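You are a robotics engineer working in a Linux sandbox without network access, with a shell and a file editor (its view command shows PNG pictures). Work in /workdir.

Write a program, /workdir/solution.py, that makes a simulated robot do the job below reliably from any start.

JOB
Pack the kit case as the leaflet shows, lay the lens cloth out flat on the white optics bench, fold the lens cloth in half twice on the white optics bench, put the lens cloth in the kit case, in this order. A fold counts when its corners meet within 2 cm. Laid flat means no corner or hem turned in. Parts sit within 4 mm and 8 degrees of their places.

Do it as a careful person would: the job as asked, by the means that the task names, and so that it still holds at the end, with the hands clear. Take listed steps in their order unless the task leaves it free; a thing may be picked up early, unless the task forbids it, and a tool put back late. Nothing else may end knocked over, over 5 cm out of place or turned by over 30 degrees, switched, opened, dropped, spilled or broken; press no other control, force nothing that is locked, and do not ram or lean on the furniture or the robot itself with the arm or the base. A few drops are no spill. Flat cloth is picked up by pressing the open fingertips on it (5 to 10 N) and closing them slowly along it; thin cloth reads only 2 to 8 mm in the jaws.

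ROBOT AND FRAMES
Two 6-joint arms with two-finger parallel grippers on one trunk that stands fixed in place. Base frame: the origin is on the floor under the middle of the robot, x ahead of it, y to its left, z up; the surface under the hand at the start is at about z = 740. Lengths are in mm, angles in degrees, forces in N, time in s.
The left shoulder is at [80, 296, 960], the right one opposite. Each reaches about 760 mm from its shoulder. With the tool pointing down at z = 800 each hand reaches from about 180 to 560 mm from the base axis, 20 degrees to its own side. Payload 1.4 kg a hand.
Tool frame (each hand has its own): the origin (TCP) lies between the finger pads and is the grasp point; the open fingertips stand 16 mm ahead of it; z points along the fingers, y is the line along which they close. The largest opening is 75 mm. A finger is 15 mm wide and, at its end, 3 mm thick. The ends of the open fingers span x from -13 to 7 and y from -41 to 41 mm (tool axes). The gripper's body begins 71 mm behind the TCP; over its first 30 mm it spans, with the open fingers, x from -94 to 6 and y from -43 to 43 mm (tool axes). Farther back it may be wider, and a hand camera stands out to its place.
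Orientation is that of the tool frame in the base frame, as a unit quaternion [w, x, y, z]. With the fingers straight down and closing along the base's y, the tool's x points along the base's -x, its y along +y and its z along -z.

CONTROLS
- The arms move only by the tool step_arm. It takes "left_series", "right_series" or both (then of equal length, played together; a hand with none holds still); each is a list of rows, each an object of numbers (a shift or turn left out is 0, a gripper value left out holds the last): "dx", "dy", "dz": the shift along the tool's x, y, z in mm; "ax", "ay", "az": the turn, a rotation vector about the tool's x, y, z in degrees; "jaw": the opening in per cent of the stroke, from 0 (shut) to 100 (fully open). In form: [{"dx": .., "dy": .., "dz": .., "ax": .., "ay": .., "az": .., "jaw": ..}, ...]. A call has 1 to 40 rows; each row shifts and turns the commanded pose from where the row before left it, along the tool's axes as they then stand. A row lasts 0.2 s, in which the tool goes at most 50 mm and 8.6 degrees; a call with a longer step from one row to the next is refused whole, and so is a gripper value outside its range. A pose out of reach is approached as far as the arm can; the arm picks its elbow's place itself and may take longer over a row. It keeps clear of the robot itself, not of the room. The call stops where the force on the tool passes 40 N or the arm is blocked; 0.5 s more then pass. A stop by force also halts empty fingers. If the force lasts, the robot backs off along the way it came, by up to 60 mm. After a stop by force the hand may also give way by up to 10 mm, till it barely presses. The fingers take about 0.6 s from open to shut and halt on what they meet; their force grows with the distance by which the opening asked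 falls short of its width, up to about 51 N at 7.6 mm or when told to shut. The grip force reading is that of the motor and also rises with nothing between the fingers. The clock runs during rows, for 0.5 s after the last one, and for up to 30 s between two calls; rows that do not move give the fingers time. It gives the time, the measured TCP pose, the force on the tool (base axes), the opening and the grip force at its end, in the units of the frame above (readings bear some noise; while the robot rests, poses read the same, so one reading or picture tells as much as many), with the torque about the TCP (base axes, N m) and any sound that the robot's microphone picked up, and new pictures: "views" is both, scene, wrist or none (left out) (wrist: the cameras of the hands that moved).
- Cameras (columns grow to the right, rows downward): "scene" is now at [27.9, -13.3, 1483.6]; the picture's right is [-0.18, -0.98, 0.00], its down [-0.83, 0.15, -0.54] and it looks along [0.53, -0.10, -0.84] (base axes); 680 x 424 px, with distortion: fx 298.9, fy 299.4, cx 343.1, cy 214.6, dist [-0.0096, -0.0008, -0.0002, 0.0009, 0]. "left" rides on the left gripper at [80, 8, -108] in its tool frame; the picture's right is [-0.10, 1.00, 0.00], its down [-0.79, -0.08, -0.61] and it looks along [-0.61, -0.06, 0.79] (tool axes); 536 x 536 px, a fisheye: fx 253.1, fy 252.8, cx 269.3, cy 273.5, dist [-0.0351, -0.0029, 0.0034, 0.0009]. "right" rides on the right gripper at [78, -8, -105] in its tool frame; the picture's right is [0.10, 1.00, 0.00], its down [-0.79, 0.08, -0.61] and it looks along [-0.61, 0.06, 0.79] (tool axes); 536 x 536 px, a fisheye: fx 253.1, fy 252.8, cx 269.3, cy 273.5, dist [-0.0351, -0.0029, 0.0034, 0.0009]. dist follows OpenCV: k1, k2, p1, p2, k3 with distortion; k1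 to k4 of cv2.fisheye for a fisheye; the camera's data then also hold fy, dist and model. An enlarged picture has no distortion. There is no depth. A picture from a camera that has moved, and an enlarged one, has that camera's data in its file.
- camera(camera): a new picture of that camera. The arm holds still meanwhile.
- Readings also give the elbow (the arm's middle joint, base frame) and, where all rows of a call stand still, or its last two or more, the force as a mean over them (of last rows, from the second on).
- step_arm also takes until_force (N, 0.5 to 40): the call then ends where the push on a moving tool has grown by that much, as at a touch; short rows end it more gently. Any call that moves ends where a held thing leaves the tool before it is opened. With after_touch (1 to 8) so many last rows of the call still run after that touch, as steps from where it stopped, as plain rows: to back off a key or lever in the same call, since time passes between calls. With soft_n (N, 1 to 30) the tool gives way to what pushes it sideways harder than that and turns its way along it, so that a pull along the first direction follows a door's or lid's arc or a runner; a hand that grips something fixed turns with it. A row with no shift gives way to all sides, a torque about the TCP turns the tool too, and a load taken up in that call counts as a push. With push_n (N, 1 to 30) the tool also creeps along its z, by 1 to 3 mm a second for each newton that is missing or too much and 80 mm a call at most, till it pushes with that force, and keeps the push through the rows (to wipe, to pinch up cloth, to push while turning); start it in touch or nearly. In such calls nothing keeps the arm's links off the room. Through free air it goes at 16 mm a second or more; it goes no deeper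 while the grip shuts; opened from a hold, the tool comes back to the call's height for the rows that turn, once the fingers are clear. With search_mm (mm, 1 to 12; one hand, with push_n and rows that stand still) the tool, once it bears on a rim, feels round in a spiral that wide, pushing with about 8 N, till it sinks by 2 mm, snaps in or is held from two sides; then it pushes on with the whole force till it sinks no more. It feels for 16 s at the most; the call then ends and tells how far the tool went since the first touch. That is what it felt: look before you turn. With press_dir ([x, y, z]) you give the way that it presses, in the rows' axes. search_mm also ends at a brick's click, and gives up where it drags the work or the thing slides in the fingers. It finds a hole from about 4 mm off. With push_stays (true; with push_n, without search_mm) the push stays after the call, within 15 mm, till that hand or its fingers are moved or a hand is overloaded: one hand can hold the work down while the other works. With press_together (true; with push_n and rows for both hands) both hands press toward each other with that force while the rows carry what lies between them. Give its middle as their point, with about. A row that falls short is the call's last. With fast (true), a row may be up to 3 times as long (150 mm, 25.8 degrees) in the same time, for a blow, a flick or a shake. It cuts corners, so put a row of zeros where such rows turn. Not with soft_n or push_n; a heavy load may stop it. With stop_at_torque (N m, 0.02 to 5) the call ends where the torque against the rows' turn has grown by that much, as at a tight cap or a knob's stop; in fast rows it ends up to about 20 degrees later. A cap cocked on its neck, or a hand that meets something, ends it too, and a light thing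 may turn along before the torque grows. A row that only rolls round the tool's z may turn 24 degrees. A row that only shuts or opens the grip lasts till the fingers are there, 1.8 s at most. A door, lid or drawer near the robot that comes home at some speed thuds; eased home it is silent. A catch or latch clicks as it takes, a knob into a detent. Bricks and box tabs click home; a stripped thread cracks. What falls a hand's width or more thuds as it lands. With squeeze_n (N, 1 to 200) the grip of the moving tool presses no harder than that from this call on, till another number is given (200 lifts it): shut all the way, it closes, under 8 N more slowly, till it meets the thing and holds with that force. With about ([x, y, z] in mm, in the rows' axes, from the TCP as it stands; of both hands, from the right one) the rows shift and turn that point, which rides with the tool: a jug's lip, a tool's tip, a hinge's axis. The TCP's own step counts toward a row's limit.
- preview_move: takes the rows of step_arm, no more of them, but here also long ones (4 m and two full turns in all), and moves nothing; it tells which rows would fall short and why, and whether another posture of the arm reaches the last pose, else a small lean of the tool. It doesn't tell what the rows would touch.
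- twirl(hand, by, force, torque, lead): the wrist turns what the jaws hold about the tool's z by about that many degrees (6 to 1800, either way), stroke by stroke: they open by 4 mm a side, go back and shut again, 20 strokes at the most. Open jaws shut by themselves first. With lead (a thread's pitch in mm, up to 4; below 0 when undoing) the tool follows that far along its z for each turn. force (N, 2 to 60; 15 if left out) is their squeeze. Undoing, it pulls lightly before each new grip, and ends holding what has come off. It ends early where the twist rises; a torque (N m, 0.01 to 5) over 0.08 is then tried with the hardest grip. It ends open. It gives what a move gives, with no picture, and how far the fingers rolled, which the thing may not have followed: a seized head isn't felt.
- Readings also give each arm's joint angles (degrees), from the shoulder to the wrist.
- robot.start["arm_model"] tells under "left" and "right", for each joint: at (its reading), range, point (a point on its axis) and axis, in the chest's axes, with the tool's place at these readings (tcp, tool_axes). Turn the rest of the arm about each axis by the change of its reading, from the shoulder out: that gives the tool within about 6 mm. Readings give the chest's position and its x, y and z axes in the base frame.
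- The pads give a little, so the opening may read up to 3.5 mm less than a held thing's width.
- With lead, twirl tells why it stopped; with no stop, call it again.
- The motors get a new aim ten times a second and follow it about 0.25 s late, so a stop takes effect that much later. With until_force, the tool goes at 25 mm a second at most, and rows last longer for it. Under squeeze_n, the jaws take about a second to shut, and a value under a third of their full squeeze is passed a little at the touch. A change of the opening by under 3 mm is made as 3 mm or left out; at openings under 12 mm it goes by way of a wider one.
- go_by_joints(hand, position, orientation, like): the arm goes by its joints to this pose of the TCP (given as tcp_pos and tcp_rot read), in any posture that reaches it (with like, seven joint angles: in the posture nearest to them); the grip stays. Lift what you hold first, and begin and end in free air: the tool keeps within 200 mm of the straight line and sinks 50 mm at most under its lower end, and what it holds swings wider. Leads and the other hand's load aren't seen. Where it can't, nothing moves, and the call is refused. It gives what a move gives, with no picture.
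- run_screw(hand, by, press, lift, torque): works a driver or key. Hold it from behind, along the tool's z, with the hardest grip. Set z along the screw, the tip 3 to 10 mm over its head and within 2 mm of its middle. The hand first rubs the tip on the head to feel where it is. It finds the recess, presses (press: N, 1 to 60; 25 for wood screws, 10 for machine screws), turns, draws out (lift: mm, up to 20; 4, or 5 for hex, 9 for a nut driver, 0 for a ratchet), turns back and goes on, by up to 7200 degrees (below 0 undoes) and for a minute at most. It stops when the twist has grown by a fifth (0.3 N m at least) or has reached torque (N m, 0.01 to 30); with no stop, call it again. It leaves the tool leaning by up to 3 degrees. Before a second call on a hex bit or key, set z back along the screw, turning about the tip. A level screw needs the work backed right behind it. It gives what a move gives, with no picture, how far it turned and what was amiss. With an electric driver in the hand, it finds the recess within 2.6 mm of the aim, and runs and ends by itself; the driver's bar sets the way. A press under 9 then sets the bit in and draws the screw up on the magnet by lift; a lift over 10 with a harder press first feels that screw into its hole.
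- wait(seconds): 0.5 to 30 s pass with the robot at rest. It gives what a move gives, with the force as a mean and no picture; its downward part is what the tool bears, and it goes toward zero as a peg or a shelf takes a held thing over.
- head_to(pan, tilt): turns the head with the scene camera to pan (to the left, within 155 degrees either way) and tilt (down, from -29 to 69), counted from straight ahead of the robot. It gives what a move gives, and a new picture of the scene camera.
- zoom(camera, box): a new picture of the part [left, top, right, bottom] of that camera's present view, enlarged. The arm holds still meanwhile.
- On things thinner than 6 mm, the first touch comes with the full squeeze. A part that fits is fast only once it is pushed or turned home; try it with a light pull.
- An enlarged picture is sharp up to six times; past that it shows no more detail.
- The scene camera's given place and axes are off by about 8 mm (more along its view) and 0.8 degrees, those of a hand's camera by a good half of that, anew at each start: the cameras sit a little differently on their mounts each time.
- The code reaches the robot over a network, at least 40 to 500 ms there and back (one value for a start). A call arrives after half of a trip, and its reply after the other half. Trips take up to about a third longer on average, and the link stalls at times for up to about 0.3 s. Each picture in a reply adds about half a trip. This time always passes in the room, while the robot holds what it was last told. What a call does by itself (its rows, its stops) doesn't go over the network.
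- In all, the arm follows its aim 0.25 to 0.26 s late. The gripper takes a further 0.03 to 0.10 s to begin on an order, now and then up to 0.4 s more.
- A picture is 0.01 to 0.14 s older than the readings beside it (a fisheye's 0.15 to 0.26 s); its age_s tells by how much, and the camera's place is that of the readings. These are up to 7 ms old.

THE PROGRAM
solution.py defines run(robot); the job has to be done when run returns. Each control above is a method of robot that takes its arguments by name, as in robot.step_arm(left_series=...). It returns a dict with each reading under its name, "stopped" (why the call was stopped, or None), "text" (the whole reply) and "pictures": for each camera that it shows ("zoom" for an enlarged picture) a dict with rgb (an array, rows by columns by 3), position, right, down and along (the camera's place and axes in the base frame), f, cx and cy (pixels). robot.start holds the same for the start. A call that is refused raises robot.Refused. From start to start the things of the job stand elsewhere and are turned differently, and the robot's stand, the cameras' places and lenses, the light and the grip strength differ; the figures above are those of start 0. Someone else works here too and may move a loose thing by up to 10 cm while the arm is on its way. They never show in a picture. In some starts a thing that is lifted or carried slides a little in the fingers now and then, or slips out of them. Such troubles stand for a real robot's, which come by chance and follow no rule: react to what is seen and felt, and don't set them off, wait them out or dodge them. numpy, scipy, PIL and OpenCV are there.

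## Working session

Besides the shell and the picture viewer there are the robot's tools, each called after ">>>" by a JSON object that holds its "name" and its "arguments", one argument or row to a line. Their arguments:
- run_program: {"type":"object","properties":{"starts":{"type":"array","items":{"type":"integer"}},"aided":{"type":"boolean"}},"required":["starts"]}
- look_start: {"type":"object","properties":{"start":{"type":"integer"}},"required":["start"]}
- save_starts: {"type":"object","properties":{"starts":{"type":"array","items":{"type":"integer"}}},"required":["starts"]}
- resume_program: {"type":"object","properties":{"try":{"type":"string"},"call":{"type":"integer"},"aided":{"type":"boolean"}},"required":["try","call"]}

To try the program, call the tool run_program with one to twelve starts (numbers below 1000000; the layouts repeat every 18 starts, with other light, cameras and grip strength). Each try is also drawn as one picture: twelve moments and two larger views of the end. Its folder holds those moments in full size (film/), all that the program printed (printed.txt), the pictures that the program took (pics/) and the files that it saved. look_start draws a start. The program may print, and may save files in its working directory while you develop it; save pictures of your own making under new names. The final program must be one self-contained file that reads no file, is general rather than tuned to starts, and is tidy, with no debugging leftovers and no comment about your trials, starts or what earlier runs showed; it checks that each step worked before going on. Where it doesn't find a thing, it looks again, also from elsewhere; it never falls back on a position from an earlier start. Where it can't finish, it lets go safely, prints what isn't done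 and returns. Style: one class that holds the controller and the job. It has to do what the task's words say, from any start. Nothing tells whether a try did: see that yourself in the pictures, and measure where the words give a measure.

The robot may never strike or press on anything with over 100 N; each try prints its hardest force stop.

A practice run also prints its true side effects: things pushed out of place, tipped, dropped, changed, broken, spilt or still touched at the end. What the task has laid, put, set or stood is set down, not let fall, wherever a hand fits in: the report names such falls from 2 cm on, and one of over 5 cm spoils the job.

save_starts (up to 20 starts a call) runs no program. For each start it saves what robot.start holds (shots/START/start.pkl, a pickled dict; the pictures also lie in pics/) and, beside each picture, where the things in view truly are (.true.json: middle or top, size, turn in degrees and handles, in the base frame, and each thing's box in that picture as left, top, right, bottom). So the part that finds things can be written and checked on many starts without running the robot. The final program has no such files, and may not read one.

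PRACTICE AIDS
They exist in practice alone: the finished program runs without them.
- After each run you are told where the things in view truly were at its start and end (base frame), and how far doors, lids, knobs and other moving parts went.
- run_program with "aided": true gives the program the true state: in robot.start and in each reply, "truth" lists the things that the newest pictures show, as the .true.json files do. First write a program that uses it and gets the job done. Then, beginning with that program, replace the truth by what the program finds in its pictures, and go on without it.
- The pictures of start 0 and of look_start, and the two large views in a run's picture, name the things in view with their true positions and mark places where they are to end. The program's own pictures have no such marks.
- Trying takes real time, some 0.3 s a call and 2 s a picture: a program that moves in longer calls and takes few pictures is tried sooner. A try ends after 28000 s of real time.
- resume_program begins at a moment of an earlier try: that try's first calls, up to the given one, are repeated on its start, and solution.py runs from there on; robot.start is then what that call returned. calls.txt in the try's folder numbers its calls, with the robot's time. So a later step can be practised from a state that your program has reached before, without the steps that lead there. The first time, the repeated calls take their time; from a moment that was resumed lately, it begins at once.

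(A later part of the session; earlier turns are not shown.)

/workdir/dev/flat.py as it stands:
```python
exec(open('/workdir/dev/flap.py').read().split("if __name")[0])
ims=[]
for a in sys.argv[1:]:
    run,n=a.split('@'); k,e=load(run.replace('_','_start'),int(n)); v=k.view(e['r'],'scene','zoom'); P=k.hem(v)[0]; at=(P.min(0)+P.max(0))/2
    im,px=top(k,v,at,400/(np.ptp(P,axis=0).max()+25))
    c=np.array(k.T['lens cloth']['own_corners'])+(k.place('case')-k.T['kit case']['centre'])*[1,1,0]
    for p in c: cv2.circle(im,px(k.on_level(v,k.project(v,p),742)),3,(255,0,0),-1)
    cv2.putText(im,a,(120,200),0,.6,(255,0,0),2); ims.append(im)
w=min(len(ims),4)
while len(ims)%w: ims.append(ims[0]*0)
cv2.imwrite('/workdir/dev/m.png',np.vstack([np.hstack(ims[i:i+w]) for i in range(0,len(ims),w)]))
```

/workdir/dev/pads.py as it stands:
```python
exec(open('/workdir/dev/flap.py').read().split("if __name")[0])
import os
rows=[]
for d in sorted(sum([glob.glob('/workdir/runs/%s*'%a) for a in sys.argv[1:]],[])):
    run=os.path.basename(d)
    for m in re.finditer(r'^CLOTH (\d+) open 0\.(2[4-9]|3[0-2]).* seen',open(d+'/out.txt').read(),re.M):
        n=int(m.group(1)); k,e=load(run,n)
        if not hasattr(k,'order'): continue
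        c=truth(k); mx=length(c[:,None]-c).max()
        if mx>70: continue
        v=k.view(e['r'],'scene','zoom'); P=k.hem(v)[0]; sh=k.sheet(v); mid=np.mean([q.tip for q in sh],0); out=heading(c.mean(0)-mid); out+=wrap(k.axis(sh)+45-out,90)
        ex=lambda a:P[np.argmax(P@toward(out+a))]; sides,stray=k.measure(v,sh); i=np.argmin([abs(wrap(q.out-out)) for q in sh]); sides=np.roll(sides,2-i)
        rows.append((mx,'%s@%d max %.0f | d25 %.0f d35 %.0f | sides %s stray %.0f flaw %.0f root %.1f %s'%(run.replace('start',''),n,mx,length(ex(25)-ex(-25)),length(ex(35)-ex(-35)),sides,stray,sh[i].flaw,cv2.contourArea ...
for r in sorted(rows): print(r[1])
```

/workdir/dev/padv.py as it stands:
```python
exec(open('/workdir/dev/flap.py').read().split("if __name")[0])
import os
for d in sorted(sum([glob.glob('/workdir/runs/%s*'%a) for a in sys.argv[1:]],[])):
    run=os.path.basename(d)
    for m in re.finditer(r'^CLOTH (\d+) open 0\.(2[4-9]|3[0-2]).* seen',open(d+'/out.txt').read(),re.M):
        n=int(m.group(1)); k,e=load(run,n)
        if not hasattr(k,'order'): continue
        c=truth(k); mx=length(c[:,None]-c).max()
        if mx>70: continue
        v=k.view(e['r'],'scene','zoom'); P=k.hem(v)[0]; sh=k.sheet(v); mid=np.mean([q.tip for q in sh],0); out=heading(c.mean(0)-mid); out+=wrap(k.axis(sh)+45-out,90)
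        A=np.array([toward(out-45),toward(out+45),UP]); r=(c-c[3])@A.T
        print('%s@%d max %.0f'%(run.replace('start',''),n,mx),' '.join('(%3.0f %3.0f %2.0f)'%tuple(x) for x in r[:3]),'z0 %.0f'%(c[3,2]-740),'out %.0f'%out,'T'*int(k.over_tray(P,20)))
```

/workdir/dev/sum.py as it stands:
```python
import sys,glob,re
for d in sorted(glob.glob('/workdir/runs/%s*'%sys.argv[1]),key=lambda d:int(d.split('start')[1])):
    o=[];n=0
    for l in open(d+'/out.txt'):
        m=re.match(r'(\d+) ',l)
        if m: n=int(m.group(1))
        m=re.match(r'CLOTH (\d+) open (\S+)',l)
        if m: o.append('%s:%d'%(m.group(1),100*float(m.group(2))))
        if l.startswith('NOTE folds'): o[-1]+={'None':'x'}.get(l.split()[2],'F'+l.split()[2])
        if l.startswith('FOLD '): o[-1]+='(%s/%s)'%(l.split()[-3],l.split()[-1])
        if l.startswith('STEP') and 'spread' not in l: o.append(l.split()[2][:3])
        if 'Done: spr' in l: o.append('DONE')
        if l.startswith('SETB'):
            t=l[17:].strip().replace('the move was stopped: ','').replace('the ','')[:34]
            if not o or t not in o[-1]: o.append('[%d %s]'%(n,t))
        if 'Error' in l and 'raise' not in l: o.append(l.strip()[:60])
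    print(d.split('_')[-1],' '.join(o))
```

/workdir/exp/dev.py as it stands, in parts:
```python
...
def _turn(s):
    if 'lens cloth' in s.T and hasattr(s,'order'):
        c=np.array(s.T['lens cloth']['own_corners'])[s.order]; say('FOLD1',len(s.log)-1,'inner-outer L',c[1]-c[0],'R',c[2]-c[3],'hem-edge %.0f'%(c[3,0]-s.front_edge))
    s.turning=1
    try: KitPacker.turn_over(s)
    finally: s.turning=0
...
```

>>> {"name": "run_program", "arguments": {
  "starts": [90,91,92,93,94,95,96,97,98,99,100,101],
  "aided": true
}}

```text
start 90: the program ran to its end; ended at 816 s after 300 calls; force stops 0; side effects: lens cloth is still touched; picture: runs/148_start90/film.png
truly, at the start (base frame, mm): vision camera middle [560.0, 79.0, 765.0], turned -160.0 degrees; camera lens middle [351.0, 141.0, 765.0], turned 131.0 degrees; dust cap middle [464.0, 131.0, 748.0], turned 33.0 degrees; lens cap middle [443.0, -41.0, 748.0], turned -111.0 degrees; lens cloth middle [498.0, 399.0, 759.0], its own corners [[455.0, 454.0, 741.0], [518.0, 403.0, 741.0], [588.0, 308.0, 741.0], [580.0, 405.0, 742.0]], 20% lying open; white optics bench top [555.0, 120.0, 740.0], turned -90.0 degrees; kit case top [410.0, -205.0, 744.0], turned -90.0 degrees; kit case middle [448.0, -205.0, 757.0], turned -90.0 degrees; leaflet middle [717.0, 151.0, 873.0], turned -95.0 degrees
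truly, at the end (base frame, mm): vision camera middle [556.0, -152.0, 769.0], turned -180.0 degrees; camera lens middle [556.0, -259.0, 769.0], turned 71.0 degrees; dust cap middle [556.0, -152.0, 798.0], turned 2.0 degrees; lens cap middle [556.0, -259.0, 796.0], turned -171.0 degrees; lens cloth middle [419.0, 95.0, 743.0], its own corners [[279.0, 238.0, 743.0], [545.0, 246.0, 741.0], [554.0, -41.0, 752.0], [294.0, -59.0, 741.0]], 91% lying open; white optics bench top [555.0, 120.0, 740.0], turned -90.0 degrees; kit case middle [448.0, -205.0, 757.0], turned -90.0 degrees; leaflet middle [717.0, 151.0, 873.0], turned -95.0 degrees

start 91: the program ran to its end; ended at 645 s after 300 calls; force stops 0; side effects: lens cloth is still touched; picture: runs/148_start91/film.png
truly, at the start (base frame, mm): vision camera middle [482.0, -136.0, 765.0], turned 140.0 degrees; camera lens middle [545.0, -20.0, 765.0], turned -37.0 degrees; dust cap middle [380.0, -102.0, 748.0], turned 70.0 degrees; lens cap middle [686.0, -204.0, 748.0], turned 78.0 degrees; lens cloth middle [482.0, 329.0, 760.0], its own corners [[452.0, 390.0, 741.0], [506.0, 338.0, 747.0], [555.0, 216.0, 741.0], [546.0, 269.0, 744.0]], 21% lying open; white optics bench top [605.0, -30.0, 740.0], turned -90.0 degrees; kit case top [460.0, -355.0, 744.0], turned -90.0 degrees; kit case middle [498.0, -355.0, 757.0], turned -90.0 degrees
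truly, at the end (base frame, mm): vision camera middle [606.0, -302.0, 769.0], turned 90.0 degrees; camera lens middle [606.0, -409.0, 769.0], turned -82.0 degrees; dust cap middle [607.0, -302.0, 799.0], turned 40.0 degrees; lens cap middle [606.0, -409.0, 796.0], turned 65.0 degrees; lens cloth middle [423.0, 57.0, 746.0], its own corners [[352.0, -2.0, 742.0], [364.0, -11.0, 753.0], [371.0, -17.0, 750.0], [357.0, -7.0, 741.0]], 25% lying open; white optics bench top [605.0, -30.0, 740.0], turned -90.0 degrees; kit case top [460.0, -355.0, 744.0], turned -90.0 degrees; leaflet middle [737.0, 77.0, 873.0], turned -85.0 degrees; kit case middle [498.0, -355.0, 757.0], turned -90.0 degrees

start 92: the program ran to its end; ended at 669 s after 300 calls; force stops 0; side effects: lens cloth is still touched; picture: runs/148_start92/film.png
truly, at the start (base frame, mm): vision camera middle [576.0, -184.0, 765.0], turned -124.0 degrees; camera lens middle [466.0, -75.0, 765.0], turned 121.0 degrees; dust cap middle [387.0, -229.0, 748.0], turned 40.0 degrees; lens cap middle [566.0, -73.0, 748.0], turned -89.0 degrees; lens cloth middle [431.0, 240.0, 763.0], its own corners [[408.0, 292.0, 741.0], [462.0, 242.0, 741.0], [488.0, 109.0, 741.0], [409.0, 245.0, 786.0]], 20% lying open; white optics bench top [555.0, -80.0, 740.0], turned -90.0 degrees; kit case top [410.0, -405.0, 744.0], turned -90.0 degrees; kit case middle [448.0, -405.0, 757.0], turned -90.0 degrees
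truly, at the end (base frame, mm): vision camera middle [556.0, -351.0, 769.0], turned -180.0 degrees; camera lens middle [556.0, -459.0, 769.0], turned 76.0 degrees; dust cap middle [556.0, -351.0, 798.0], turned 26.0 degrees; lens cap middle [556.0, -459.0, 796.0], turned -136.0 degrees; lens cloth middle [362.0, 149.0, 744.0], its own corners [[300.0, -3.0, 753.0], [296.0, 292.0, 741.0], [301.0, 301.0, 743.0], [289.0, 9.0, 741.0]], 48% lying open; white optics bench top [555.0, -80.0, 740.0], turned -90.0 degrees; kit case top [410.0, -405.0, 744.0], turned -90.0 degrees; leaflet middle [758.0, -183.0, 873.0], turned -89.0 degrees; kit case middle [448.0, -405.0, 757.0], turned -90.0 degrees

start 93: the program ran to its end; ended at 648 s after 300 calls; force stops 0; side effects: lens cloth is still touched; picture: runs/148_start93/film.png
truly, at the start (base frame, mm): vision camera middle [490.0, -162.0, 765.0], turned -165.0 degrees; camera lens middle [558.0, -208.0, 765.0], turned -121.0 degrees; dust cap middle [407.0, -228.0, 748.0], turned -48.0 degrees; lens cap middle [318.0, -38.0, 748.0], turned -152.0 degrees; lens cloth middle [425.0, 165.0, 761.0], its own corners [[428.0, 253.0, 741.0], [430.0, 167.0, 741.0], [432.0, 23.0, 741.0], [465.0, 186.0, 772.0]], 20% lying open; white optics bench top [555.0, -80.0, 740.0], turned -90.0 degrees; kit case top [410.0, -405.0, 744.0], turned -90.0 degrees; kit case middle [448.0, -405.0, 757.0], turned -90.0 degrees; leaflet middle [721.0, -88.0, 873.0], turned -94.0 degrees
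truly, at the end (base frame, mm): vision camera middle [556.0, -351.0, 769.0], turned 180.0 degrees; camera lens middle [555.0, -458.0, 769.0], turned -151.0 degrees; dust cap middle [556.0, -351.0, 798.0], turned -76.0 degrees; lens cap middle [555.0, -458.0, 796.0], turned 149.0 degrees; lens cloth middle [372.0, 39.0, 757.0], its own corners [[414.0, -46.0, 767.0], [307.0, 56.0, 753.0], [306.0, 170.0, 744.0], [459.0, 91.0, 755.0]], 37% lying open; kit case top [410.0, -405.0, 744.0], turned -90.0 degrees; leaflet middle [721.0, -88.0, 873.0], turned -94.0 degrees; kit case middle [448.0, -405.0, 757.0], turned -90.0 degrees

start 94: the program ran to its end; ended at 653 s after 300 calls; force stops 0; side effects: none; picture: runs/148_start94/film.png
truly, at the start (base frame, mm): vision camera middle [477.0, -101.0, 765.0], turned 147.0 degrees; camera lens middle [536.0, 35.0, 765.0], turned -97.0 degrees; dust cap middle [482.0, 60.0, 748.0], turned -76.0 degrees; lens cap middle [574.0, -24.0, 748.0], turned 88.0 degrees; lens cloth middle [486.0, 295.0, 760.0], its own corners [[434.0, 344.0, 741.0], [494.0, 303.0, 741.0], [594.0, 205.0, 741.0], [458.0, 271.0, 774.0]], 19% lying open; white optics bench top [555.0, 70.0, 740.0], turned -90.0 degrees; kit case top [410.0, -255.0, 744.0], turned -90.0 degrees; kit case middle [448.0, -255.0, 757.0], turned -90.0 degrees; leaflet middle [749.0, 117.0, 873.0], turned -90.0 degrees
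truly, at the end (base frame, mm): vision camera middle [556.0, -202.0, 769.0], turned 90.0 degrees; camera lens middle [557.0, -309.0, 769.0], turned -127.0 degrees; dust cap middle [556.0, -202.0, 798.0], turned -106.0 degrees; lens cap middle [557.0, -309.0, 796.0], turned 59.0 degrees; lens cloth middle [441.0, 52.0, 742.0], its own corners [[593.0, 181.0, 757.0], [573.0, -103.0, 741.0], [280.0, -79.0, 742.0], [310.0, 211.0, 741.0]], 98% lying open; white optics bench top [555.0, 70.0, 740.0], turned -90.0 degrees; kit case top [410.0, -255.0, 744.0], turned -90.0 degrees; leaflet middle [749.0, 117.0, 873.0], turned -90.0 degrees; kit case middle [448.0, -255.0, 757.0], turned -90.0 degrees

start 95: the program ran to its end; ended at 372 s after 203 calls; force stops 0; side effects: none; picture: runs/148_start95/film.png
truly, at the start (base frame, mm): vision camera middle [475.0, -211.0, 765.0], turned -106.0 degrees; camera lens middle [523.0, -100.0, 765.0], turned -37.0 degrees; dust cap middle [416.0, -83.0, 748.0], turned -168.0 degrees; lens cap middle [610.0, -145.0, 748.0], turned 8.0 degrees; lens cloth middle [503.0, 167.0, 760.0], its own corners [[509.0, 248.0, 741.0], [516.0, 155.0, 741.0], [483.0, 16.0, 741.0], [534.0, 175.0, 784.0]], 20% lying open; white optics bench top [555.0, -80.0, 740.0], turned -90.0 degrees; kit case top [410.0, -405.0, 744.0], turned -90.0 degrees; kit case middle [448.0, -405.0, 757.0], turned -90.0 degrees; leaflet middle [750.0, -41.0, 873.0], turned -91.0 degrees
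truly, at the end (base frame, mm): vision camera middle [557.0, -352.0, 769.0], turned -90.0 degrees; camera lens middle [558.0, -459.0, 769.0], turned -68.0 degrees; dust cap middle [557.0, -352.0, 798.0], turned 149.0 degrees; lens cap middle [551.0, -457.0, 798.0], turned -26.0 degrees; lens cloth middle [503.0, 167.0, 760.0], its own corners [[509.0, 248.0, 741.0], [516.0, 155.0, 741.0], [483.0, 16.0, 741.0], [534.0, 175.0, 784.0]], 20% lying open; white optics bench top [555.0, -80.0, 740.0], turned -90.0 degrees; kit case top [410.0, -405.0, 744.0], turned -90.0 degrees; kit case middle [448.0, -405.0, 757.0], turned -90.0 degrees; small carriage middle [395.0, 860.0, 767.0], turned -98.0 degrees

start 96: the program ran to its end; ended at 484 s after 225 calls; force stops 0; side effects: none; picture: runs/148_start96/film.png
truly, at the start (base frame, mm): vision camera middle [491.0, -123.0, 765.0], turned -29.0 degrees; camera lens middle [322.0, -232.0, 765.0], turned 62.0 degrees; dust cap middle [586.0, -213.0, 748.0], turned 26.0 degrees; lens cap middle [570.0, -135.0, 748.0], turned 40.0 degrees; lens cloth middle [485.0, 167.0, 759.0], its own corners [[481.0, 245.0, 741.0], [503.0, 156.0, 741.0], [509.0, 32.0, 751.0], [555.0, 118.0, 743.0]], 21% lying open; white optics bench top [555.0, -130.0, 740.0], turned -90.0 degrees; kit case top [410.0, -455.0, 744.0], turned -90.0 degrees; kit case middle [448.0, -455.0, 757.0], turned -90.0 degrees
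truly, at the end (base frame, mm): vision camera middle [556.0, -402.0, 769.0], turned -90.0 degrees; camera lens middle [555.0, -509.0, 769.0], turned 17.0 degrees; dust cap middle [556.0, -402.0, 798.0], turned -4.0 degrees; lens cap middle [555.0, -509.0, 796.0], turned -5.0 degrees; lens cloth middle [412.0, -465.0, 748.0], its own corners [[478.0, -389.0, 755.0], [477.0, -395.0, 751.0], [472.0, -397.0, 760.0], [468.0, -389.0, 752.0]], 27% lying open; white optics bench top [555.0, -130.0, 740.0], turned -90.0 degrees; kit case top [410.0, -455.0, 744.0], turned -90.0 degrees; kit case middle [448.0, -455.0, 757.0], turned -90.0 degrees; small carriage middle [395.0, 810.0, 767.0], turned -98.0 degrees; bearing cap middle [490.0, 775.0, 748.0], turned -98.0 degrees; thumb nut middle [570.0, 715.0, 749.0], turned -90.0 degrees

start 97: the program ran to its end; ended at 654 s after 300 calls; force stops 0; side effects: none; picture: runs/148_start97/film.png
truly, at the start (base frame, mm): vision camera middle [530.0, -49.0, 765.0], turned -51.0 degrees; camera lens middle [507.0, 56.0, 765.0], turned 70.0 degrees; dust cap middle [471.0, -36.0, 748.0], turned 99.0 degrees; lens cap middle [395.0, -24.0, 748.0], turned -153.0 degrees; lens cloth middle [546.0, 426.0, 757.0], its own corners [[537.0, 491.0, 741.0], [550.0, 400.0, 741.0], [563.0, 292.0, 741.0], [617.0, 371.0, 742.0]], 21% lying open; white optics bench top [605.0, 70.0, 740.0], turned -90.0 degrees; kit case top [460.0, -255.0, 744.0], turned -90.0 degrees; kit case middle [498.0, -255.0, 757.0], turned -90.0 degrees
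truly, at the end (base frame, mm): vision camera middle [606.0, -202.0, 769.0], turned -90.0 degrees; camera lens middle [606.0, -309.0, 769.0], turned 27.0 degrees; dust cap middle [606.0, -202.0, 798.0], turned 85.0 degrees; lens cap middle [606.0, -309.0, 796.0], turned 165.0 degrees; lens cloth middle [469.0, 62.0, 745.0], its own corners [[593.0, 122.0, 741.0], [341.0, 217.0, 743.0], [322.0, -77.0, 741.0], [591.0, -66.0, 769.0]], 83% lying open; white optics bench top [605.0, 70.0, 740.0], turned -90.0 degrees; kit case top [460.0, -255.0, 744.0], turned -90.0 degrees; kit case middle [498.0, -255.0, 757.0], turned -90.0 degrees; leaflet middle [796.0, 112.0, 873.0], turned -93.0 degrees

start 98: the program ran to its end; ended at 532 s after 247 calls; force stops 0; side effects: none; picture: runs/148_start98/film.png
truly, at the start (base frame, mm): vision camera middle [352.0, -217.0, 765.0], turned 73.0 degrees; camera lens middle [446.0, -209.0, 765.0], turned 82.0 degrees; dust cap middle [320.0, -154.0, 748.0], turned -36.0 degrees; lens cap middle [480.0, -141.0, 748.0], turned 65.0 degrees; lens cloth middle [471.0, 145.0, 758.0], its own corners [[442.0, 200.0, 741.0], [489.0, 124.0, 741.0], [557.0, 34.0, 741.0], [424.0, 129.0, 769.0]], 21% lying open; white optics bench top [505.0, -130.0, 740.0], turned -90.0 degrees; kit case top [360.0, -455.0, 744.0], turned -90.0 degrees; kit case middle [398.0, -455.0, 757.0], turned -90.0 degrees; leaflet middle [699.0, -165.0, 873.0], turned -89.0 degrees
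truly, at the end (base frame, mm): vision camera middle [506.0, -402.0, 769.0], turned 90.0 degrees; camera lens middle [506.0, -509.0, 769.0], turned 36.0 degrees; dust cap middle [506.0, -402.0, 798.0], turned -83.0 degrees; lens cap middle [506.0, -509.0, 796.0], turned 1.0 degrees; lens cloth middle [354.0, -461.0, 748.0], its own corners [[402.0, -373.0, 750.0], [408.0, -373.0, 747.0], [414.0, -389.0, 759.0], [402.0, -384.0, 751.0]], 26% lying open; white optics bench top [505.0, -130.0, 740.0], turned -90.0 degrees; kit case top [360.0, -455.0, 744.0], turned -90.0 degrees; kit case middle [398.0, -455.0, 757.0], turned -90.0 degrees; small carriage middle [345.0, 810.0, 767.0], turned -98.0 degrees; bearing cap middle [440.0, 775.0, 748.0], turned -98.0 degrees; thumb nut middle [520.0, 715.0, 749.0], turned -90.0 degrees; thumb nut middle [520.0, 775.0, 749.0], turned -90.0 degrees

start 99: the program ran to its end; ended at 645 s after 300 calls; force stops 0; side effects: lens cloth is still touched; picture: runs/148_start99/film.png
truly, at the start (base frame, mm): vision camera middle [506.0, -152.0, 765.0], turned -113.0 degrees; camera lens middle [562.0, -63.0, 765.0], turned -42.0 degrees; dust cap middle [381.0, -68.0, 748.0], turned 40.0 degrees; lens cap middle [483.0, 11.0, 748.0], turned 77.0 degrees; lens cloth middle [430.0, 273.0, 758.0], its own corners [[401.0, 336.0, 741.0], [459.0, 271.0, 741.0], [494.0, 141.0, 741.0], [393.0, 274.0, 777.0]], 22% lying open; white optics bench top [555.0, 20.0, 740.0], turned -90.0 degrees; kit case top [410.0, -305.0, 744.0], turned -90.0 degrees; kit case middle [448.0, -305.0, 757.0], turned -90.0 degrees
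truly, at the end (base frame, mm): vision camera middle [556.0, -252.0, 769.0], turned -90.0 degrees; camera lens middle [556.0, -359.0, 769.0], turned -73.0 degrees; dust cap middle [556.0, -252.0, 798.0], turned 11.0 degrees; lens cap middle [556.0, -359.0, 796.0], turned 36.0 degrees; lens cloth middle [361.0, 46.0, 746.0], its own corners [[293.0, -17.0, 741.0], [295.0, -11.0, 761.0], [292.0, -24.0, 742.0], [294.0, -25.0, 741.0]], 26% lying open; white optics bench top [555.0, 20.0, 740.0], turned -90.0 degrees; kit case top [410.0, -305.0, 744.0], turned -90.0 degrees; kit case middle [448.0, -305.0, 757.0], turned -90.0 degrees; leaflet middle [725.0, 111.0, 873.0], turned -89.0 degrees

start 100: the program ran to its end; ended at 786 s after 300 calls; force stops 0; side effects: none; picture: runs/148_start100/film.png
truly, at the start (base frame, mm): vision camera middle [395.0, 115.0, 765.0], turned 153.0 degrees; camera lens middle [563.0, 64.0, 765.0], turned 145.0 degrees; dust cap middle [386.0, -39.0, 748.0], turned 63.0 degrees; lens cap middle [534.0, 147.0, 748.0], turned 178.0 degrees; lens cloth middle [489.0, 440.0, 756.0], its own corners [[441.0, 500.0, 741.0], [512.0, 438.0, 741.0], [606.0, 343.0, 741.0], [467.0, 455.0, 776.0]], 21% lying open; white optics bench top [555.0, 120.0, 740.0], turned -90.0 degrees; kit case top [410.0, -205.0, 744.0], turned -90.0 degrees; kit case middle [448.0, -205.0, 757.0], turned -90.0 degrees
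truly, at the end (base frame, mm): vision camera middle [557.0, -151.0, 769.0], turned 90.0 degrees; camera lens middle [556.0, -259.0, 769.0], turned 115.0 degrees; dust cap middle [557.0, -151.0, 798.0], turned 31.0 degrees; lens cap middle [556.0, -259.0, 796.0], turned 134.0 degrees; lens cloth middle [394.0, 302.0, 750.0], its own corners [[419.0, 223.0, 745.0], [380.0, 204.0, 741.0], [301.0, 205.0, 741.0], [379.0, 407.0, 746.0]], 39% lying open; white optics bench top [555.0, 120.0, 740.0], turned -90.0 degrees; kit case top [410.0, -205.0, 744.0], turned -90.0 degrees; leaflet middle [735.0, 81.0, 873.0], turned -95.0 degrees

start 101: the program ran to its end; ended at 145 s after 57 calls; force stops 0; side effects: none; picture: runs/148_start101/film.png
truly, at the start (base frame, mm): vision camera middle [513.0, 26.0, 765.0], turned 54.0 degrees; camera lens middle [488.0, -62.0, 765.0], turned -116.0 degrees; dust cap middle [383.0, -39.0, 748.0], turned 89.0 degrees; lens cap middle [325.0, -139.0, 748.0], turned -154.0 degrees; lens cloth middle [499.0, 335.0, 760.0], its own corners [[490.0, 409.0, 741.0], [528.0, 328.0, 747.0], [544.0, 200.0, 741.0], [559.0, 284.0, 754.0]], 22% lying open; kit case top [410.0, -305.0, 744.0], turned -90.0 degrees; kit case middle [448.0, -305.0, 757.0], turned -90.0 degrees
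truly, at the end (base frame, mm): vision camera middle [498.0, -106.0, 754.0], turned 166.0 degrees; camera lens middle [486.0, -60.0, 765.0], turned -117.0 degrees; dust cap middle [383.0, -39.0, 748.0], turned 89.0 degrees; lens cap middle [325.0, -139.0, 748.0], turned -154.0 degrees; lens cloth middle [499.0, 335.0, 760.0], its own corners [[490.0, 409.0, 741.0], [528.0, 328.0, 747.0], [544.0, 200.0, 741.0], [559.0, 284.0, 754.0]], 22% lying open; white optics bench top [555.0, 20.0, 740.0], turned -90.0 degrees; kit case top [410.0, -305.0, 744.0], turned -90.0 degrees; kit case middle [448.0, -305.0, 757.0], turned -90.0 degrees
```

```bash
cd /workdir; cp -r src dev/src_148; python3 dev/sum.py 148 | cut -c1-700; python3 dev/padv.py 148; python3 dev/pads.py 148 | cut -c1-120; grep -H "FOLD1" runs/148*/out.txt | cut -c14-150 | sed 's/out.txt:FOLD1//;s/inner-outer//'
```

```text
start90 101:20x 111:39 128:43x 138:32 156:43x 166:35 184:41x 194:35 210:50x 220:32 235:59x 251:97x 274:99F0 sla 281:98F0 sla 288:97F0 sla 295:97F0 SystemError: enough
start91 112:21x 128:44 143:77x 158:94x 175:98x 192:98x 215:90x 225:45 230:40 248:55x 265:99F0 295:27(13/26)x SystemError: enough
start92 109:20x 125:43 140:81x 165:100F0 sla 172:99F0 200:28(31/48)x 212:22(31/129) [212 no second tip of cloth was found] 222:28(28/183)x 232:31(151/183) [232 no second tip of cloth was found] 242:33(157/179)x 252:33(143/221) 267:61x 283:98F0 sla 290:97F0 SystemError: enough
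start93 101:20x 111:36 125:99x 142:100F0 sla 149:98F0 179:27(19/31)x 189:35 205:67x 222:99F0 sla 229:97F0 259:27(4/12)F2 sli 270:27(6/12)F2 sto 285:27(9/12)x 295:37 SystemError: enough
start94 114:19x 130:38 146:55x 161:94x 177:100F0 sla 184:98F0 214:25(9/20)x 224:39 [224 no second tip of cloth was found] 236:43x 246:34(94/239) 260:62x 275:88x 292:97F0 sla 299:98F0 sla SystemError: enough
start95 [102 lens cap is not in its seat] [121 not found: lens cap] [132 lens cap is not where it was] [173 not found: lens cap] [202 lens cap is not where it was]
start96 [52 lens or case is not as expected] 130:21x 146:46 162:98F0 sla 169:98F0 199:26(9/13)F2 sli 210:27(10/13)F2 sto 225:27(12/12)F2 DONE
start97 110:21x 132:24 147:31x 157:35 172:54x 195:47x 205:32 [205 no second tip of cloth was found] 215:38x 225:48 241:69x 251:34 267:54x 289:31 SystemError: enough
start98 [84 lens cap is not where it was] 118:21x 134:33 151:62x [157 stopped in row 3 (right hand): hel] 162:64x 185:98F0 215:27(10/16)F2 sli 226:27(10/17)F2 sto 247:26(15/22)F2 DONE
start99 [82 lens cap is not where it was] 115:22x 125:41 141:80x 157:36 174:49x 184:36 206:64x 216:30 233:62x 250:90x 267:100F0 sla 274:98F0 SystemError: enough
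start100 115:21x 125:44 142:79x 152:32 167:50x 177:36 [177 no second tip of cloth was found] 189:39x 199:35 [199 no second tip of cloth was found] 211:39x 221:28 [221 no second tip of cloth was found] 233:32x 243:21 [243 no second tip of cloth was found] 255:28x 265:37 [265 no second tip of cloth was found] 277:41x 287:37 [287 no second tip of cloth was found] 299:39x SystemError: enough
start101 [24 camera is not where it was] [36 stopped in row 8 (right hand): hel] [42 no hand can grasp camera]
148_91@295 max 26 ( -7   8 10) (-16  17 12) ( -3   7  0) z0 1 out -132 
148_92@200 max 48 (-31  36 10) ( -2  31  0) ( -3  20  0) z0 1 out -134 
148_93@179 max 31 (-10  -6  9) (-18  11  9) (  8  -3  0) z0 1 out -131 
148_93@259 max 12 ( -7   3  6) (-10   2  5) (  1   4  1) z0 1 out -132 
148_93@270 max 12 ( -4  -1  4) ( -9   2  5) (  2   4  1) z0 1 out 89 
148_93@285 max 12 ( -3   0  3) (-11   4  2) ( -1   0  3) z0 20 out 66 T
148_94@214 max 20 (-10  12 12) (-15  13  4) ( -1   1  4) z0 1 out -132 
148_96@199 max 13 ( -9   4  9) (-10   5  0) (  1   7  3) z0 7 out -131 
148_96@210 max 13 ( -8   0 10) ( -9   5  1) (  1   7  4) z0 6 out 87 
148_96@225 max 12 ( -5  -2  9) ( -8   7  1) (  1   6  4) z0 11 out 50 T
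148_98@215 max 16 ( -2  -5 12) ( -8 -10  6) ( -4   5  3) z0 1 out -134 
148_98@226 max 17 (  2  -9 12) ( -6 -10  5) ( -4   5  4) z0 1 out 90 
148_98@247 max 22 (  3 -17 12) ( -8 -10  4) ( -6   1  3) z0 7 out 56 T
148_96@225 max 12 | d25 2 d35 24 | sides [147. 154. 149. 154.] stray 2 flaw 4 root 151.0 T
148_93@259 max 12 | d25 2 d35 2 | sides [146. 147. 155. 148.] stray 2 flaw 1 root 150.3 
148_93@270 max 12 | d25 2 d35 4 | sides [148. 151. 147. 146.] stray 3 flaw 1 root 149.2 
148_93@285 max 12 | d25 49 d35 53 | sides [148. 132. 135. 155.] stray 11 flaw 2 root 147.1 T
148_96@210 max 13 | d25 2 d35 2 | sides [150. 152. 149. 148.] stray 1 flaw 1 root 149.7 
148_96@199 max 13 | d25 0 d35 16 | sides [149. 146. 159. 148.] stray 1 flaw 3 root 150.7 
148_98@215 max 16 | d25 7 d35 7 | sides [148. 148. 146. 147.] stray 3 flaw 4 root 149.3 
148_98@226 max 17 | d25 19 d35 20 | sides [150. 151. 156. 145.] stray 4 flaw 10 root 149.3 
148_94@214 max 20 | d25 20 d35 22 | sides [152. 145. 155. 150.] stray 1 flaw 12 root 150.1 
148_98@247 max 22 | d25 2 d35 32 | sides [144. 163. 160. 154.] stray 3 flaw 11 root 153.9 T
148_91@295 max 26 | d25 30 d35 30 | sides [155. 151. 162. 149.] stray 3 flaw 11 root 153.3 
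148_93@179 max 31 | d25 32 d35 33 | sides [154. 160. 164. 146.] stray 5 flaw 14 root 155.5 
148_92@200 max 48 | d25 2 d35 3 | sides [159. 152. 161. 154.] stray 4 flaw 3 root 157.2 
t91/ 276  L [ 0. -6.  2.] R [ 5. -4.  5.] hem-edge 33
t92/ 181  L [-39. -25.  10.] R [  4. -20.   0.] hem-edge 25
t92/ 299  L [-5. -9. -2.] R [ 11. -13.  11.] hem-edge 26
t93/ 160  L [-1.  5.  3.] R [-11.   6.   0.] hem-edge 41
t93/ 240  L [-3. -5.  1.] R [-4. -3.  2.] hem-edge 36
t94/ 195  L [-4. -5.  1.] R [-3.  5.  4.] hem-edge 52
t96/ 180  L [-3. -4.  4.] R [ -4. -10.   5.] hem-edge 52
t98/ 196  L [  1. -11.   2.] R [ 2. -5.  2.] hem-edge 22
t99/ 285  L [-6. -4. 10.] R [-2. -5.  2.] hem-edge 49
```

```bash
cd /workdir && python3 dev/slant.py 148 | cut -c1-200; python3 dev/turn.py 148 | cut -c1-250; python3 dev/flat.py 148_90@281 148_90@295 148_92@165 148_92@172 148_93@142 148_93@149 148_94@184 148_91@265 148_91@295 148_92@200 148_93@179 148_94@214
```

```text
start90 274 slant [10.  2.] -> [ 1. -7.] seen 10 -3 z [6. 5.] [2. 2.] run [ 14. -22.] cloth [-3. -9.]
start90 281 slant [ 1. -7.] -> [  0. -10.] seen -3 -5 z [5. 5.] [3. 3.] run [ 10. -18.] cloth [-8. -8.]
start90 288 slant [  0. -10.] -> [ -4. -11.] seen -5 -7 z [6. 4.] [-1.  2.] run [ 11. -17.] cloth [-2. -4.]
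start92 165 slant [ 2. 11.] -> [-5. -3.] seen 3 -13 z [5. 1.] [5. 2.] run [ 15. -15.] cloth [-4. -8.]
start92 283 slant [ -4. -25.] -> [-12. -35.] seen 2 -9 z [5. 1.] [1. 2.] run [ 14. -17.] cloth [ -6. -12.]
start93 142 slant [ 5. -0.] -> [ -4. -11.] seen 3 -12 z [3. 2.] [1. 2.] run [ 12. -15.] cloth [-4. -7.]
start93 222 slant [5. 5.] -> [ -9. -11.] seen 7 -12 z [6. 2.] [3. 2.] run [ 16. -18.] cloth [ 5. -4.]
start94 177 slant [2. 7.] -> [-4.  1.] seen -2 -8 z [3. 2.] [1. 3.] run [ 8. -9.] cloth [-1. -4.]
start94 292 slant [10.  1.] -> [ 5. -2.] seen -1 -6 z [3. 2.] [2. 3.] run [ 16. -11.] cloth [ 0. -5.]
start96 162 slant [  8. -18.] -> [  3. -15.] seen -7 -9 z [5. 2.] [2. 2.] run [ 10. -11.] cloth [-0. -4.]
start99 267 slant [12.  3.] -> [ 2. -5.] seen -0 -14 z [5. 4.] [0. 3.] run [ 12. -15.] cloth [8. 5.]
start91 a246 n30 r1 tip[-30.  35.] T-45 R4 | a251 n22 r2 tip[-22.  26.] T-33 R5 | a263 n1 r12 tip[4. 3.] T13 R-4
start92 a245 n29 r1 tip[-29.  25.] T-20 R6 | a251 n16 r4 tip[-16.   8.] T1 R8 | a260 n-1 r15 tip[ 2. 20.] T29 R4
start93 a245 n24 r0 tip[-24.  48.] T-45 R-4 | a250 n15 r0 tip[-15.  36.] T-33 R-3 | a261 n-1 r10 tip[4. 2.] T14 R-12
start93 a245 n25 r1 tip[-25.  32.] T-39 R-3 | a250 n8 r1 tip[-8. 18.] T-18 R-4 | a257 n3 r2 tip[ 2. -0.] T7 R-7
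start94 a245 n30 r1 tip[-30.  27.] T-36 R6 | a251 n15 r3 tip[-14.  15.] T-23 R4 | a260 n0 r14 tip[ 4. -2.] T17 R-2
start96 a245 n22 r0 tip[-21.  34.] T-37 R-1 | a250 n8 r1 tip[-7. 31.] T-18 R-5 | a257 n3 r1 tip[ 1. 15.] T7 R-7
start98 a245 n13 r2 tip[-13.  30.] T-32 R-7 | a248 n5 r2 tip[-5. 20.] T-21 R-7 | a253 n-1 r2 tip[3. 7.] T-5 R-10
```

View /workdir/dev/m.png

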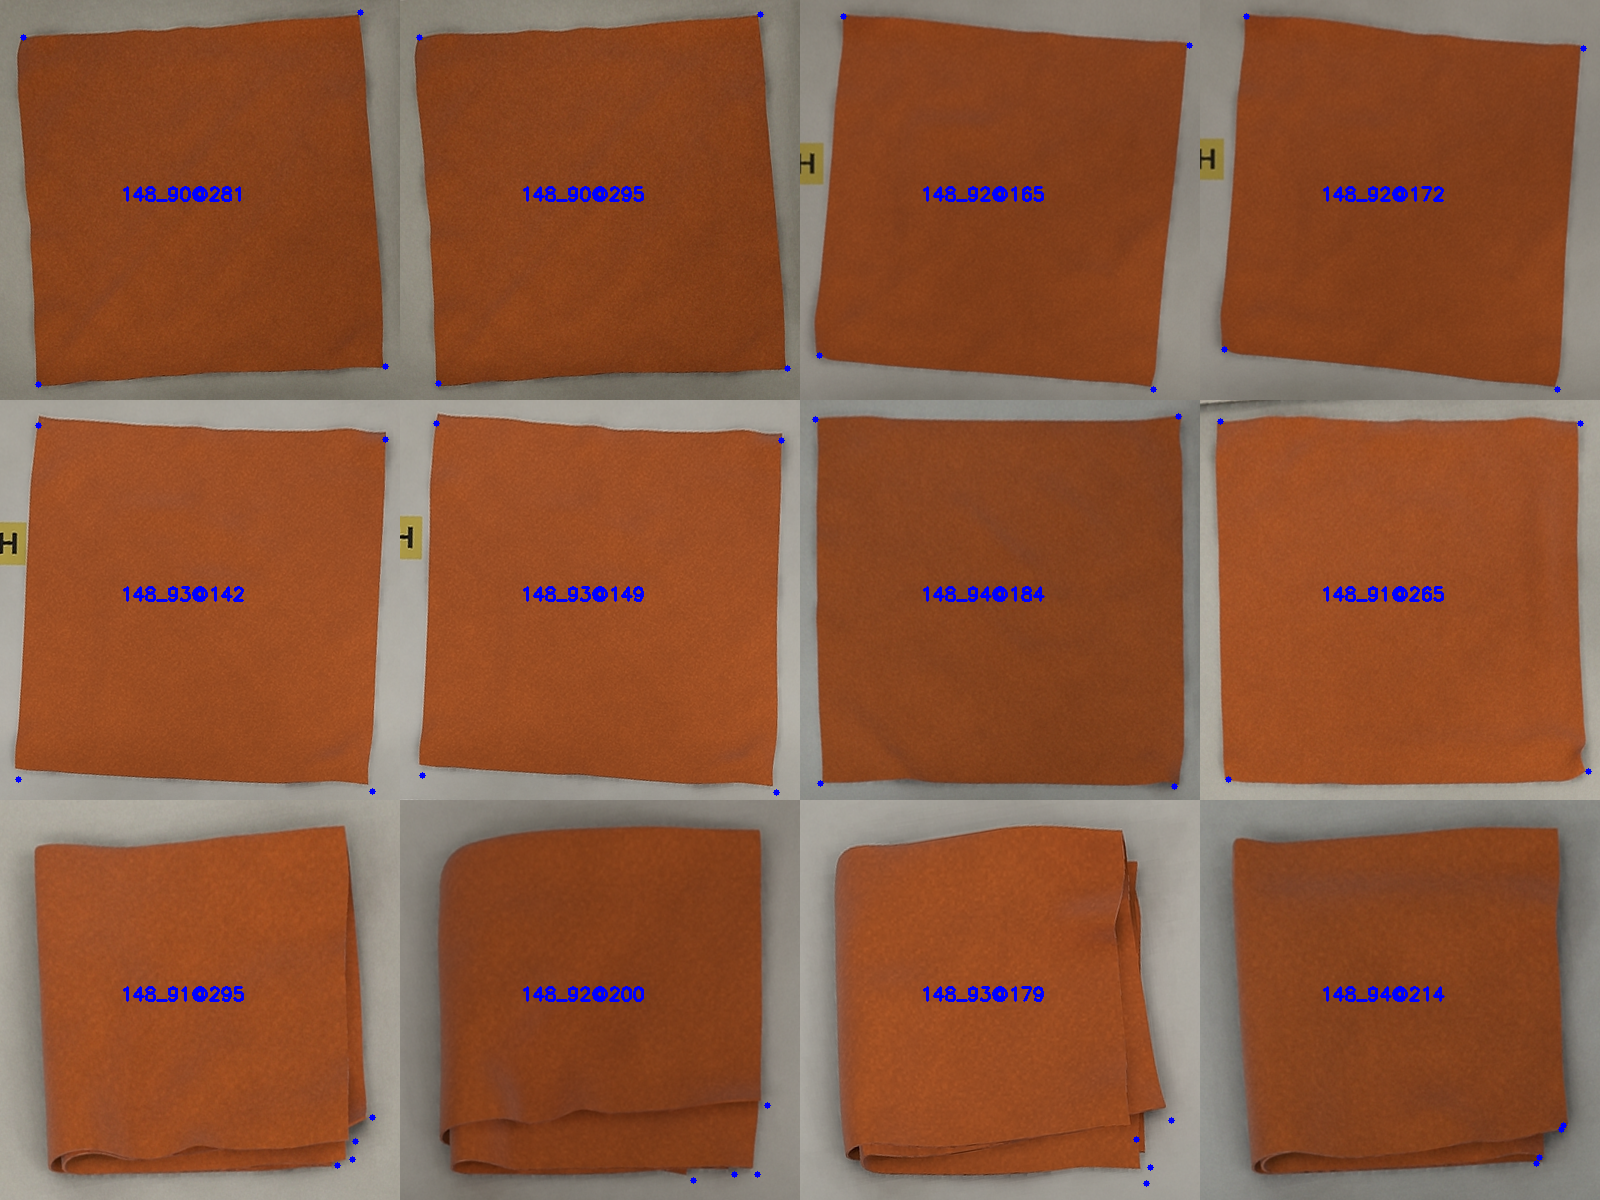

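```bash
cd /workdir && python3 dev/turn.py 144 | cut -c1-200; python3 dev/padv.py 144 | grep "out -1[234]" | cut -c1-90; grep -n "swing(\|angle" dev/src_144/80_fold.py | cut -c1-170; grep -h "TURN\|FOLD " runs/148_start94/out.txt runs/148_start96/out.txt| head -18
```

```text
start54 a245 n22 r0 tip[-22.  36.] T-40 R-8 | a250 n9 r1 tip[-9. 24.] T-23 R-8 | a251 n6 r1 tip[-6. 21.] T-20 R-8
start55 a245 n24 r0 tip[-24.  44.] T-41 R-8 | a251 n8 r0 tip[-8. 28.] T-18 R-7 | a252 n6 r0 tip[-6. 25.] T-15 R-7
start56 a247 n18 r1 tip[-18.  28.] T-31 R1 | a251 n7 r2 tip[-6. 23.] T-17 R1
start57 a245 n24 r1 tip[-24.  28.] T-36 R5 | a250 n10 r3 tip[-10.  19.] T-23 R4 | a252 n9 r4 tip[-9. 19.] T-24 R4
start58 a245 n21 r3 tip[-21.  38.] T-39 R-6 | a250 n14 r4 tip[-14.  32.] T-32 R-6 | a252 n6 r4 tip[-6. 25.] T-22 R-7
start59 a245 n26 r-0 tip[-26.  34.] T-37 R1 | a252 n8 r1 tip[-7. 21.] T-18 R-1
start60 a245 n25 r0 tip[-24.  40.] T-43 R-1 | a250 n12 r0 tip[-11.  32.] T-26 R-1 | a253 n6 r-0 tip[-6. 34.] T-18 R-2
start65 a246 n26 r0 tip[-26.  44.] T-47 R-3 | a252 n13 r0 tip[-12.  31.] T-29 R-2 | a254 n5 r0 tip[-3. 37.] T-19 R-5
start71 a245 n21 r0 tip[-21.  37.] T-41 R-11 | a250 n10 r0 tip[-10.  27.] T-28 R-9 | a252 n6 r0 tip[-6. 22.] T-22 R-10
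144_54@212 max 23 ( 12 -18  6) (  8 -19  4) (  1   2  1) z0 1 out -136 
144_55@179 max 27 (  9 -25  4) (  2  -8  3) ( -2  -1  2) z0 1 out -135 
144_56@181 max 22 ( 20  -8  5) ( 15  -6  0) (  9   8  9) z0 9 out -137 
144_57@167 max 28 ( 19  -2  7) ( 17  -6  1) (  1  17  4) z0 10 out -136 
144_58@199 max 31 ( 12 -23  6) (  7 -16  6) ( -5   2  0) z0 1 out -138 
144_59@164 max 25 ( 22  -7  6) ( 13  -7  1) (  9  14  5) z0 9 out -135 
144_60@171 max 23 ( 18 -10  6) ( 12  -9  2) (  6  10  8) z0 9 out -135 
144_65@199 max 29 ( 12  -7  5) (  9 -10 -2) ( -1  17 -1) z0 9 out -133 
144_71@259 max 24 ( 11 -21  4) (  8 -22  3) ( -1   0  5) z0 3 out -134 
35:        def swing(*way):
36:            self.lead({"left": [(pivot + (half + out) * toward(angle) + z * UP, angle - 185) for angle, out, z in way]},
44:        swing(*[(angle, 0, 45) for angle in (101, 117, 133)], *[(angle, 2, 25) for angle in (149, 165, 181, 197)])
45:        swing((213, 0, 40), (228, -5, 55))
46:        points, angle = near_part(), 246
49:            swing((angle, -6, 67))
52:            if behind < 7 or angle > 268:
54:            angle += np.clip((behind - 4) / 3.6, 1.5, 8)
55:        swing((angle + 3, -2, 45), (angle + 5, 2, 25))
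TURN 200 lead 295 -12 | x -64 -62 -2 | y 208 202 5 | z 4 -4 3 | pair 10 max 218
TURN 201 lead 295 -12 | x -61 -57 -2 | y 79 73 5 | z 6 -1 3 | pair 10 max 100
TURN 203 lead 296 -12 | x -34 -27 -1 | y 26 22 5 | z 5 0 1 | pair 9 max 43
TURN 205 lead 298 -13 | x -22 -16 1 | y 16 12 1 | z 14 7 2 | pair 10 max 31
TURN 207 lead 297 -14 | x 13 17 2 | y -10 -11 0 | z 12 5 4 | pair 8 max 21
TURN 209 lead 297 -13 | x 11 16 1 | y -11 -12 -1 | z 11 4 4 | pair 9 max 20
FOLD 214  297 -13 | x 10 15 1 | y -12 -13 -1 | z 12 4 4 | pair 9 max 20
FOLD 246  367 238 | x 36 5 -2 | y -154 -65 82 | z -2 -2 9 | pair 94 max 239
TURN 185 lead 297 -9 | x -58 -56 -3 | y 204 202 -10 | z -2 -8 5 | pair 7 max 221
TURN 186 lead 297 -9 | x -57 -55 -3 | y 80 78 -10 | z -1 -8 5 | pair 8 max 105
TURN 188 lead 298 -10 | x -29 -26 -4 | y 23 22 -9 | z -1 -6 5 | pair 6 max 41
TURN 190 lead 295 -13 | x -11 -9 -1 | y 13 13 -7 | z 4 0 4 | pair 4 max 22
TURN 192 lead 295 -13 | x 9 10 -1 | y -3 -4 -7 | z 8 0 3 | pair 8 max 12
TURN 194 lead 295 -13 | x 8 10 -1 | y -3 -4 -7 | z 9 0 3 | pair 9 max 12
FOLD 199  295 -13 | x 9 10 -1 | y -3 -5 -7 | z 9 0 3 | pair 9 max 13
FOLD 210  421 113 | x 8 9 -1 | y 0 -5 -7 | z 10 1 4 | pair 10 max 13
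FOLD 225  477 -395 | x 5 8 -1 | y 2 -7 -6 | z 9 1 4 | pair 12 max 12
```

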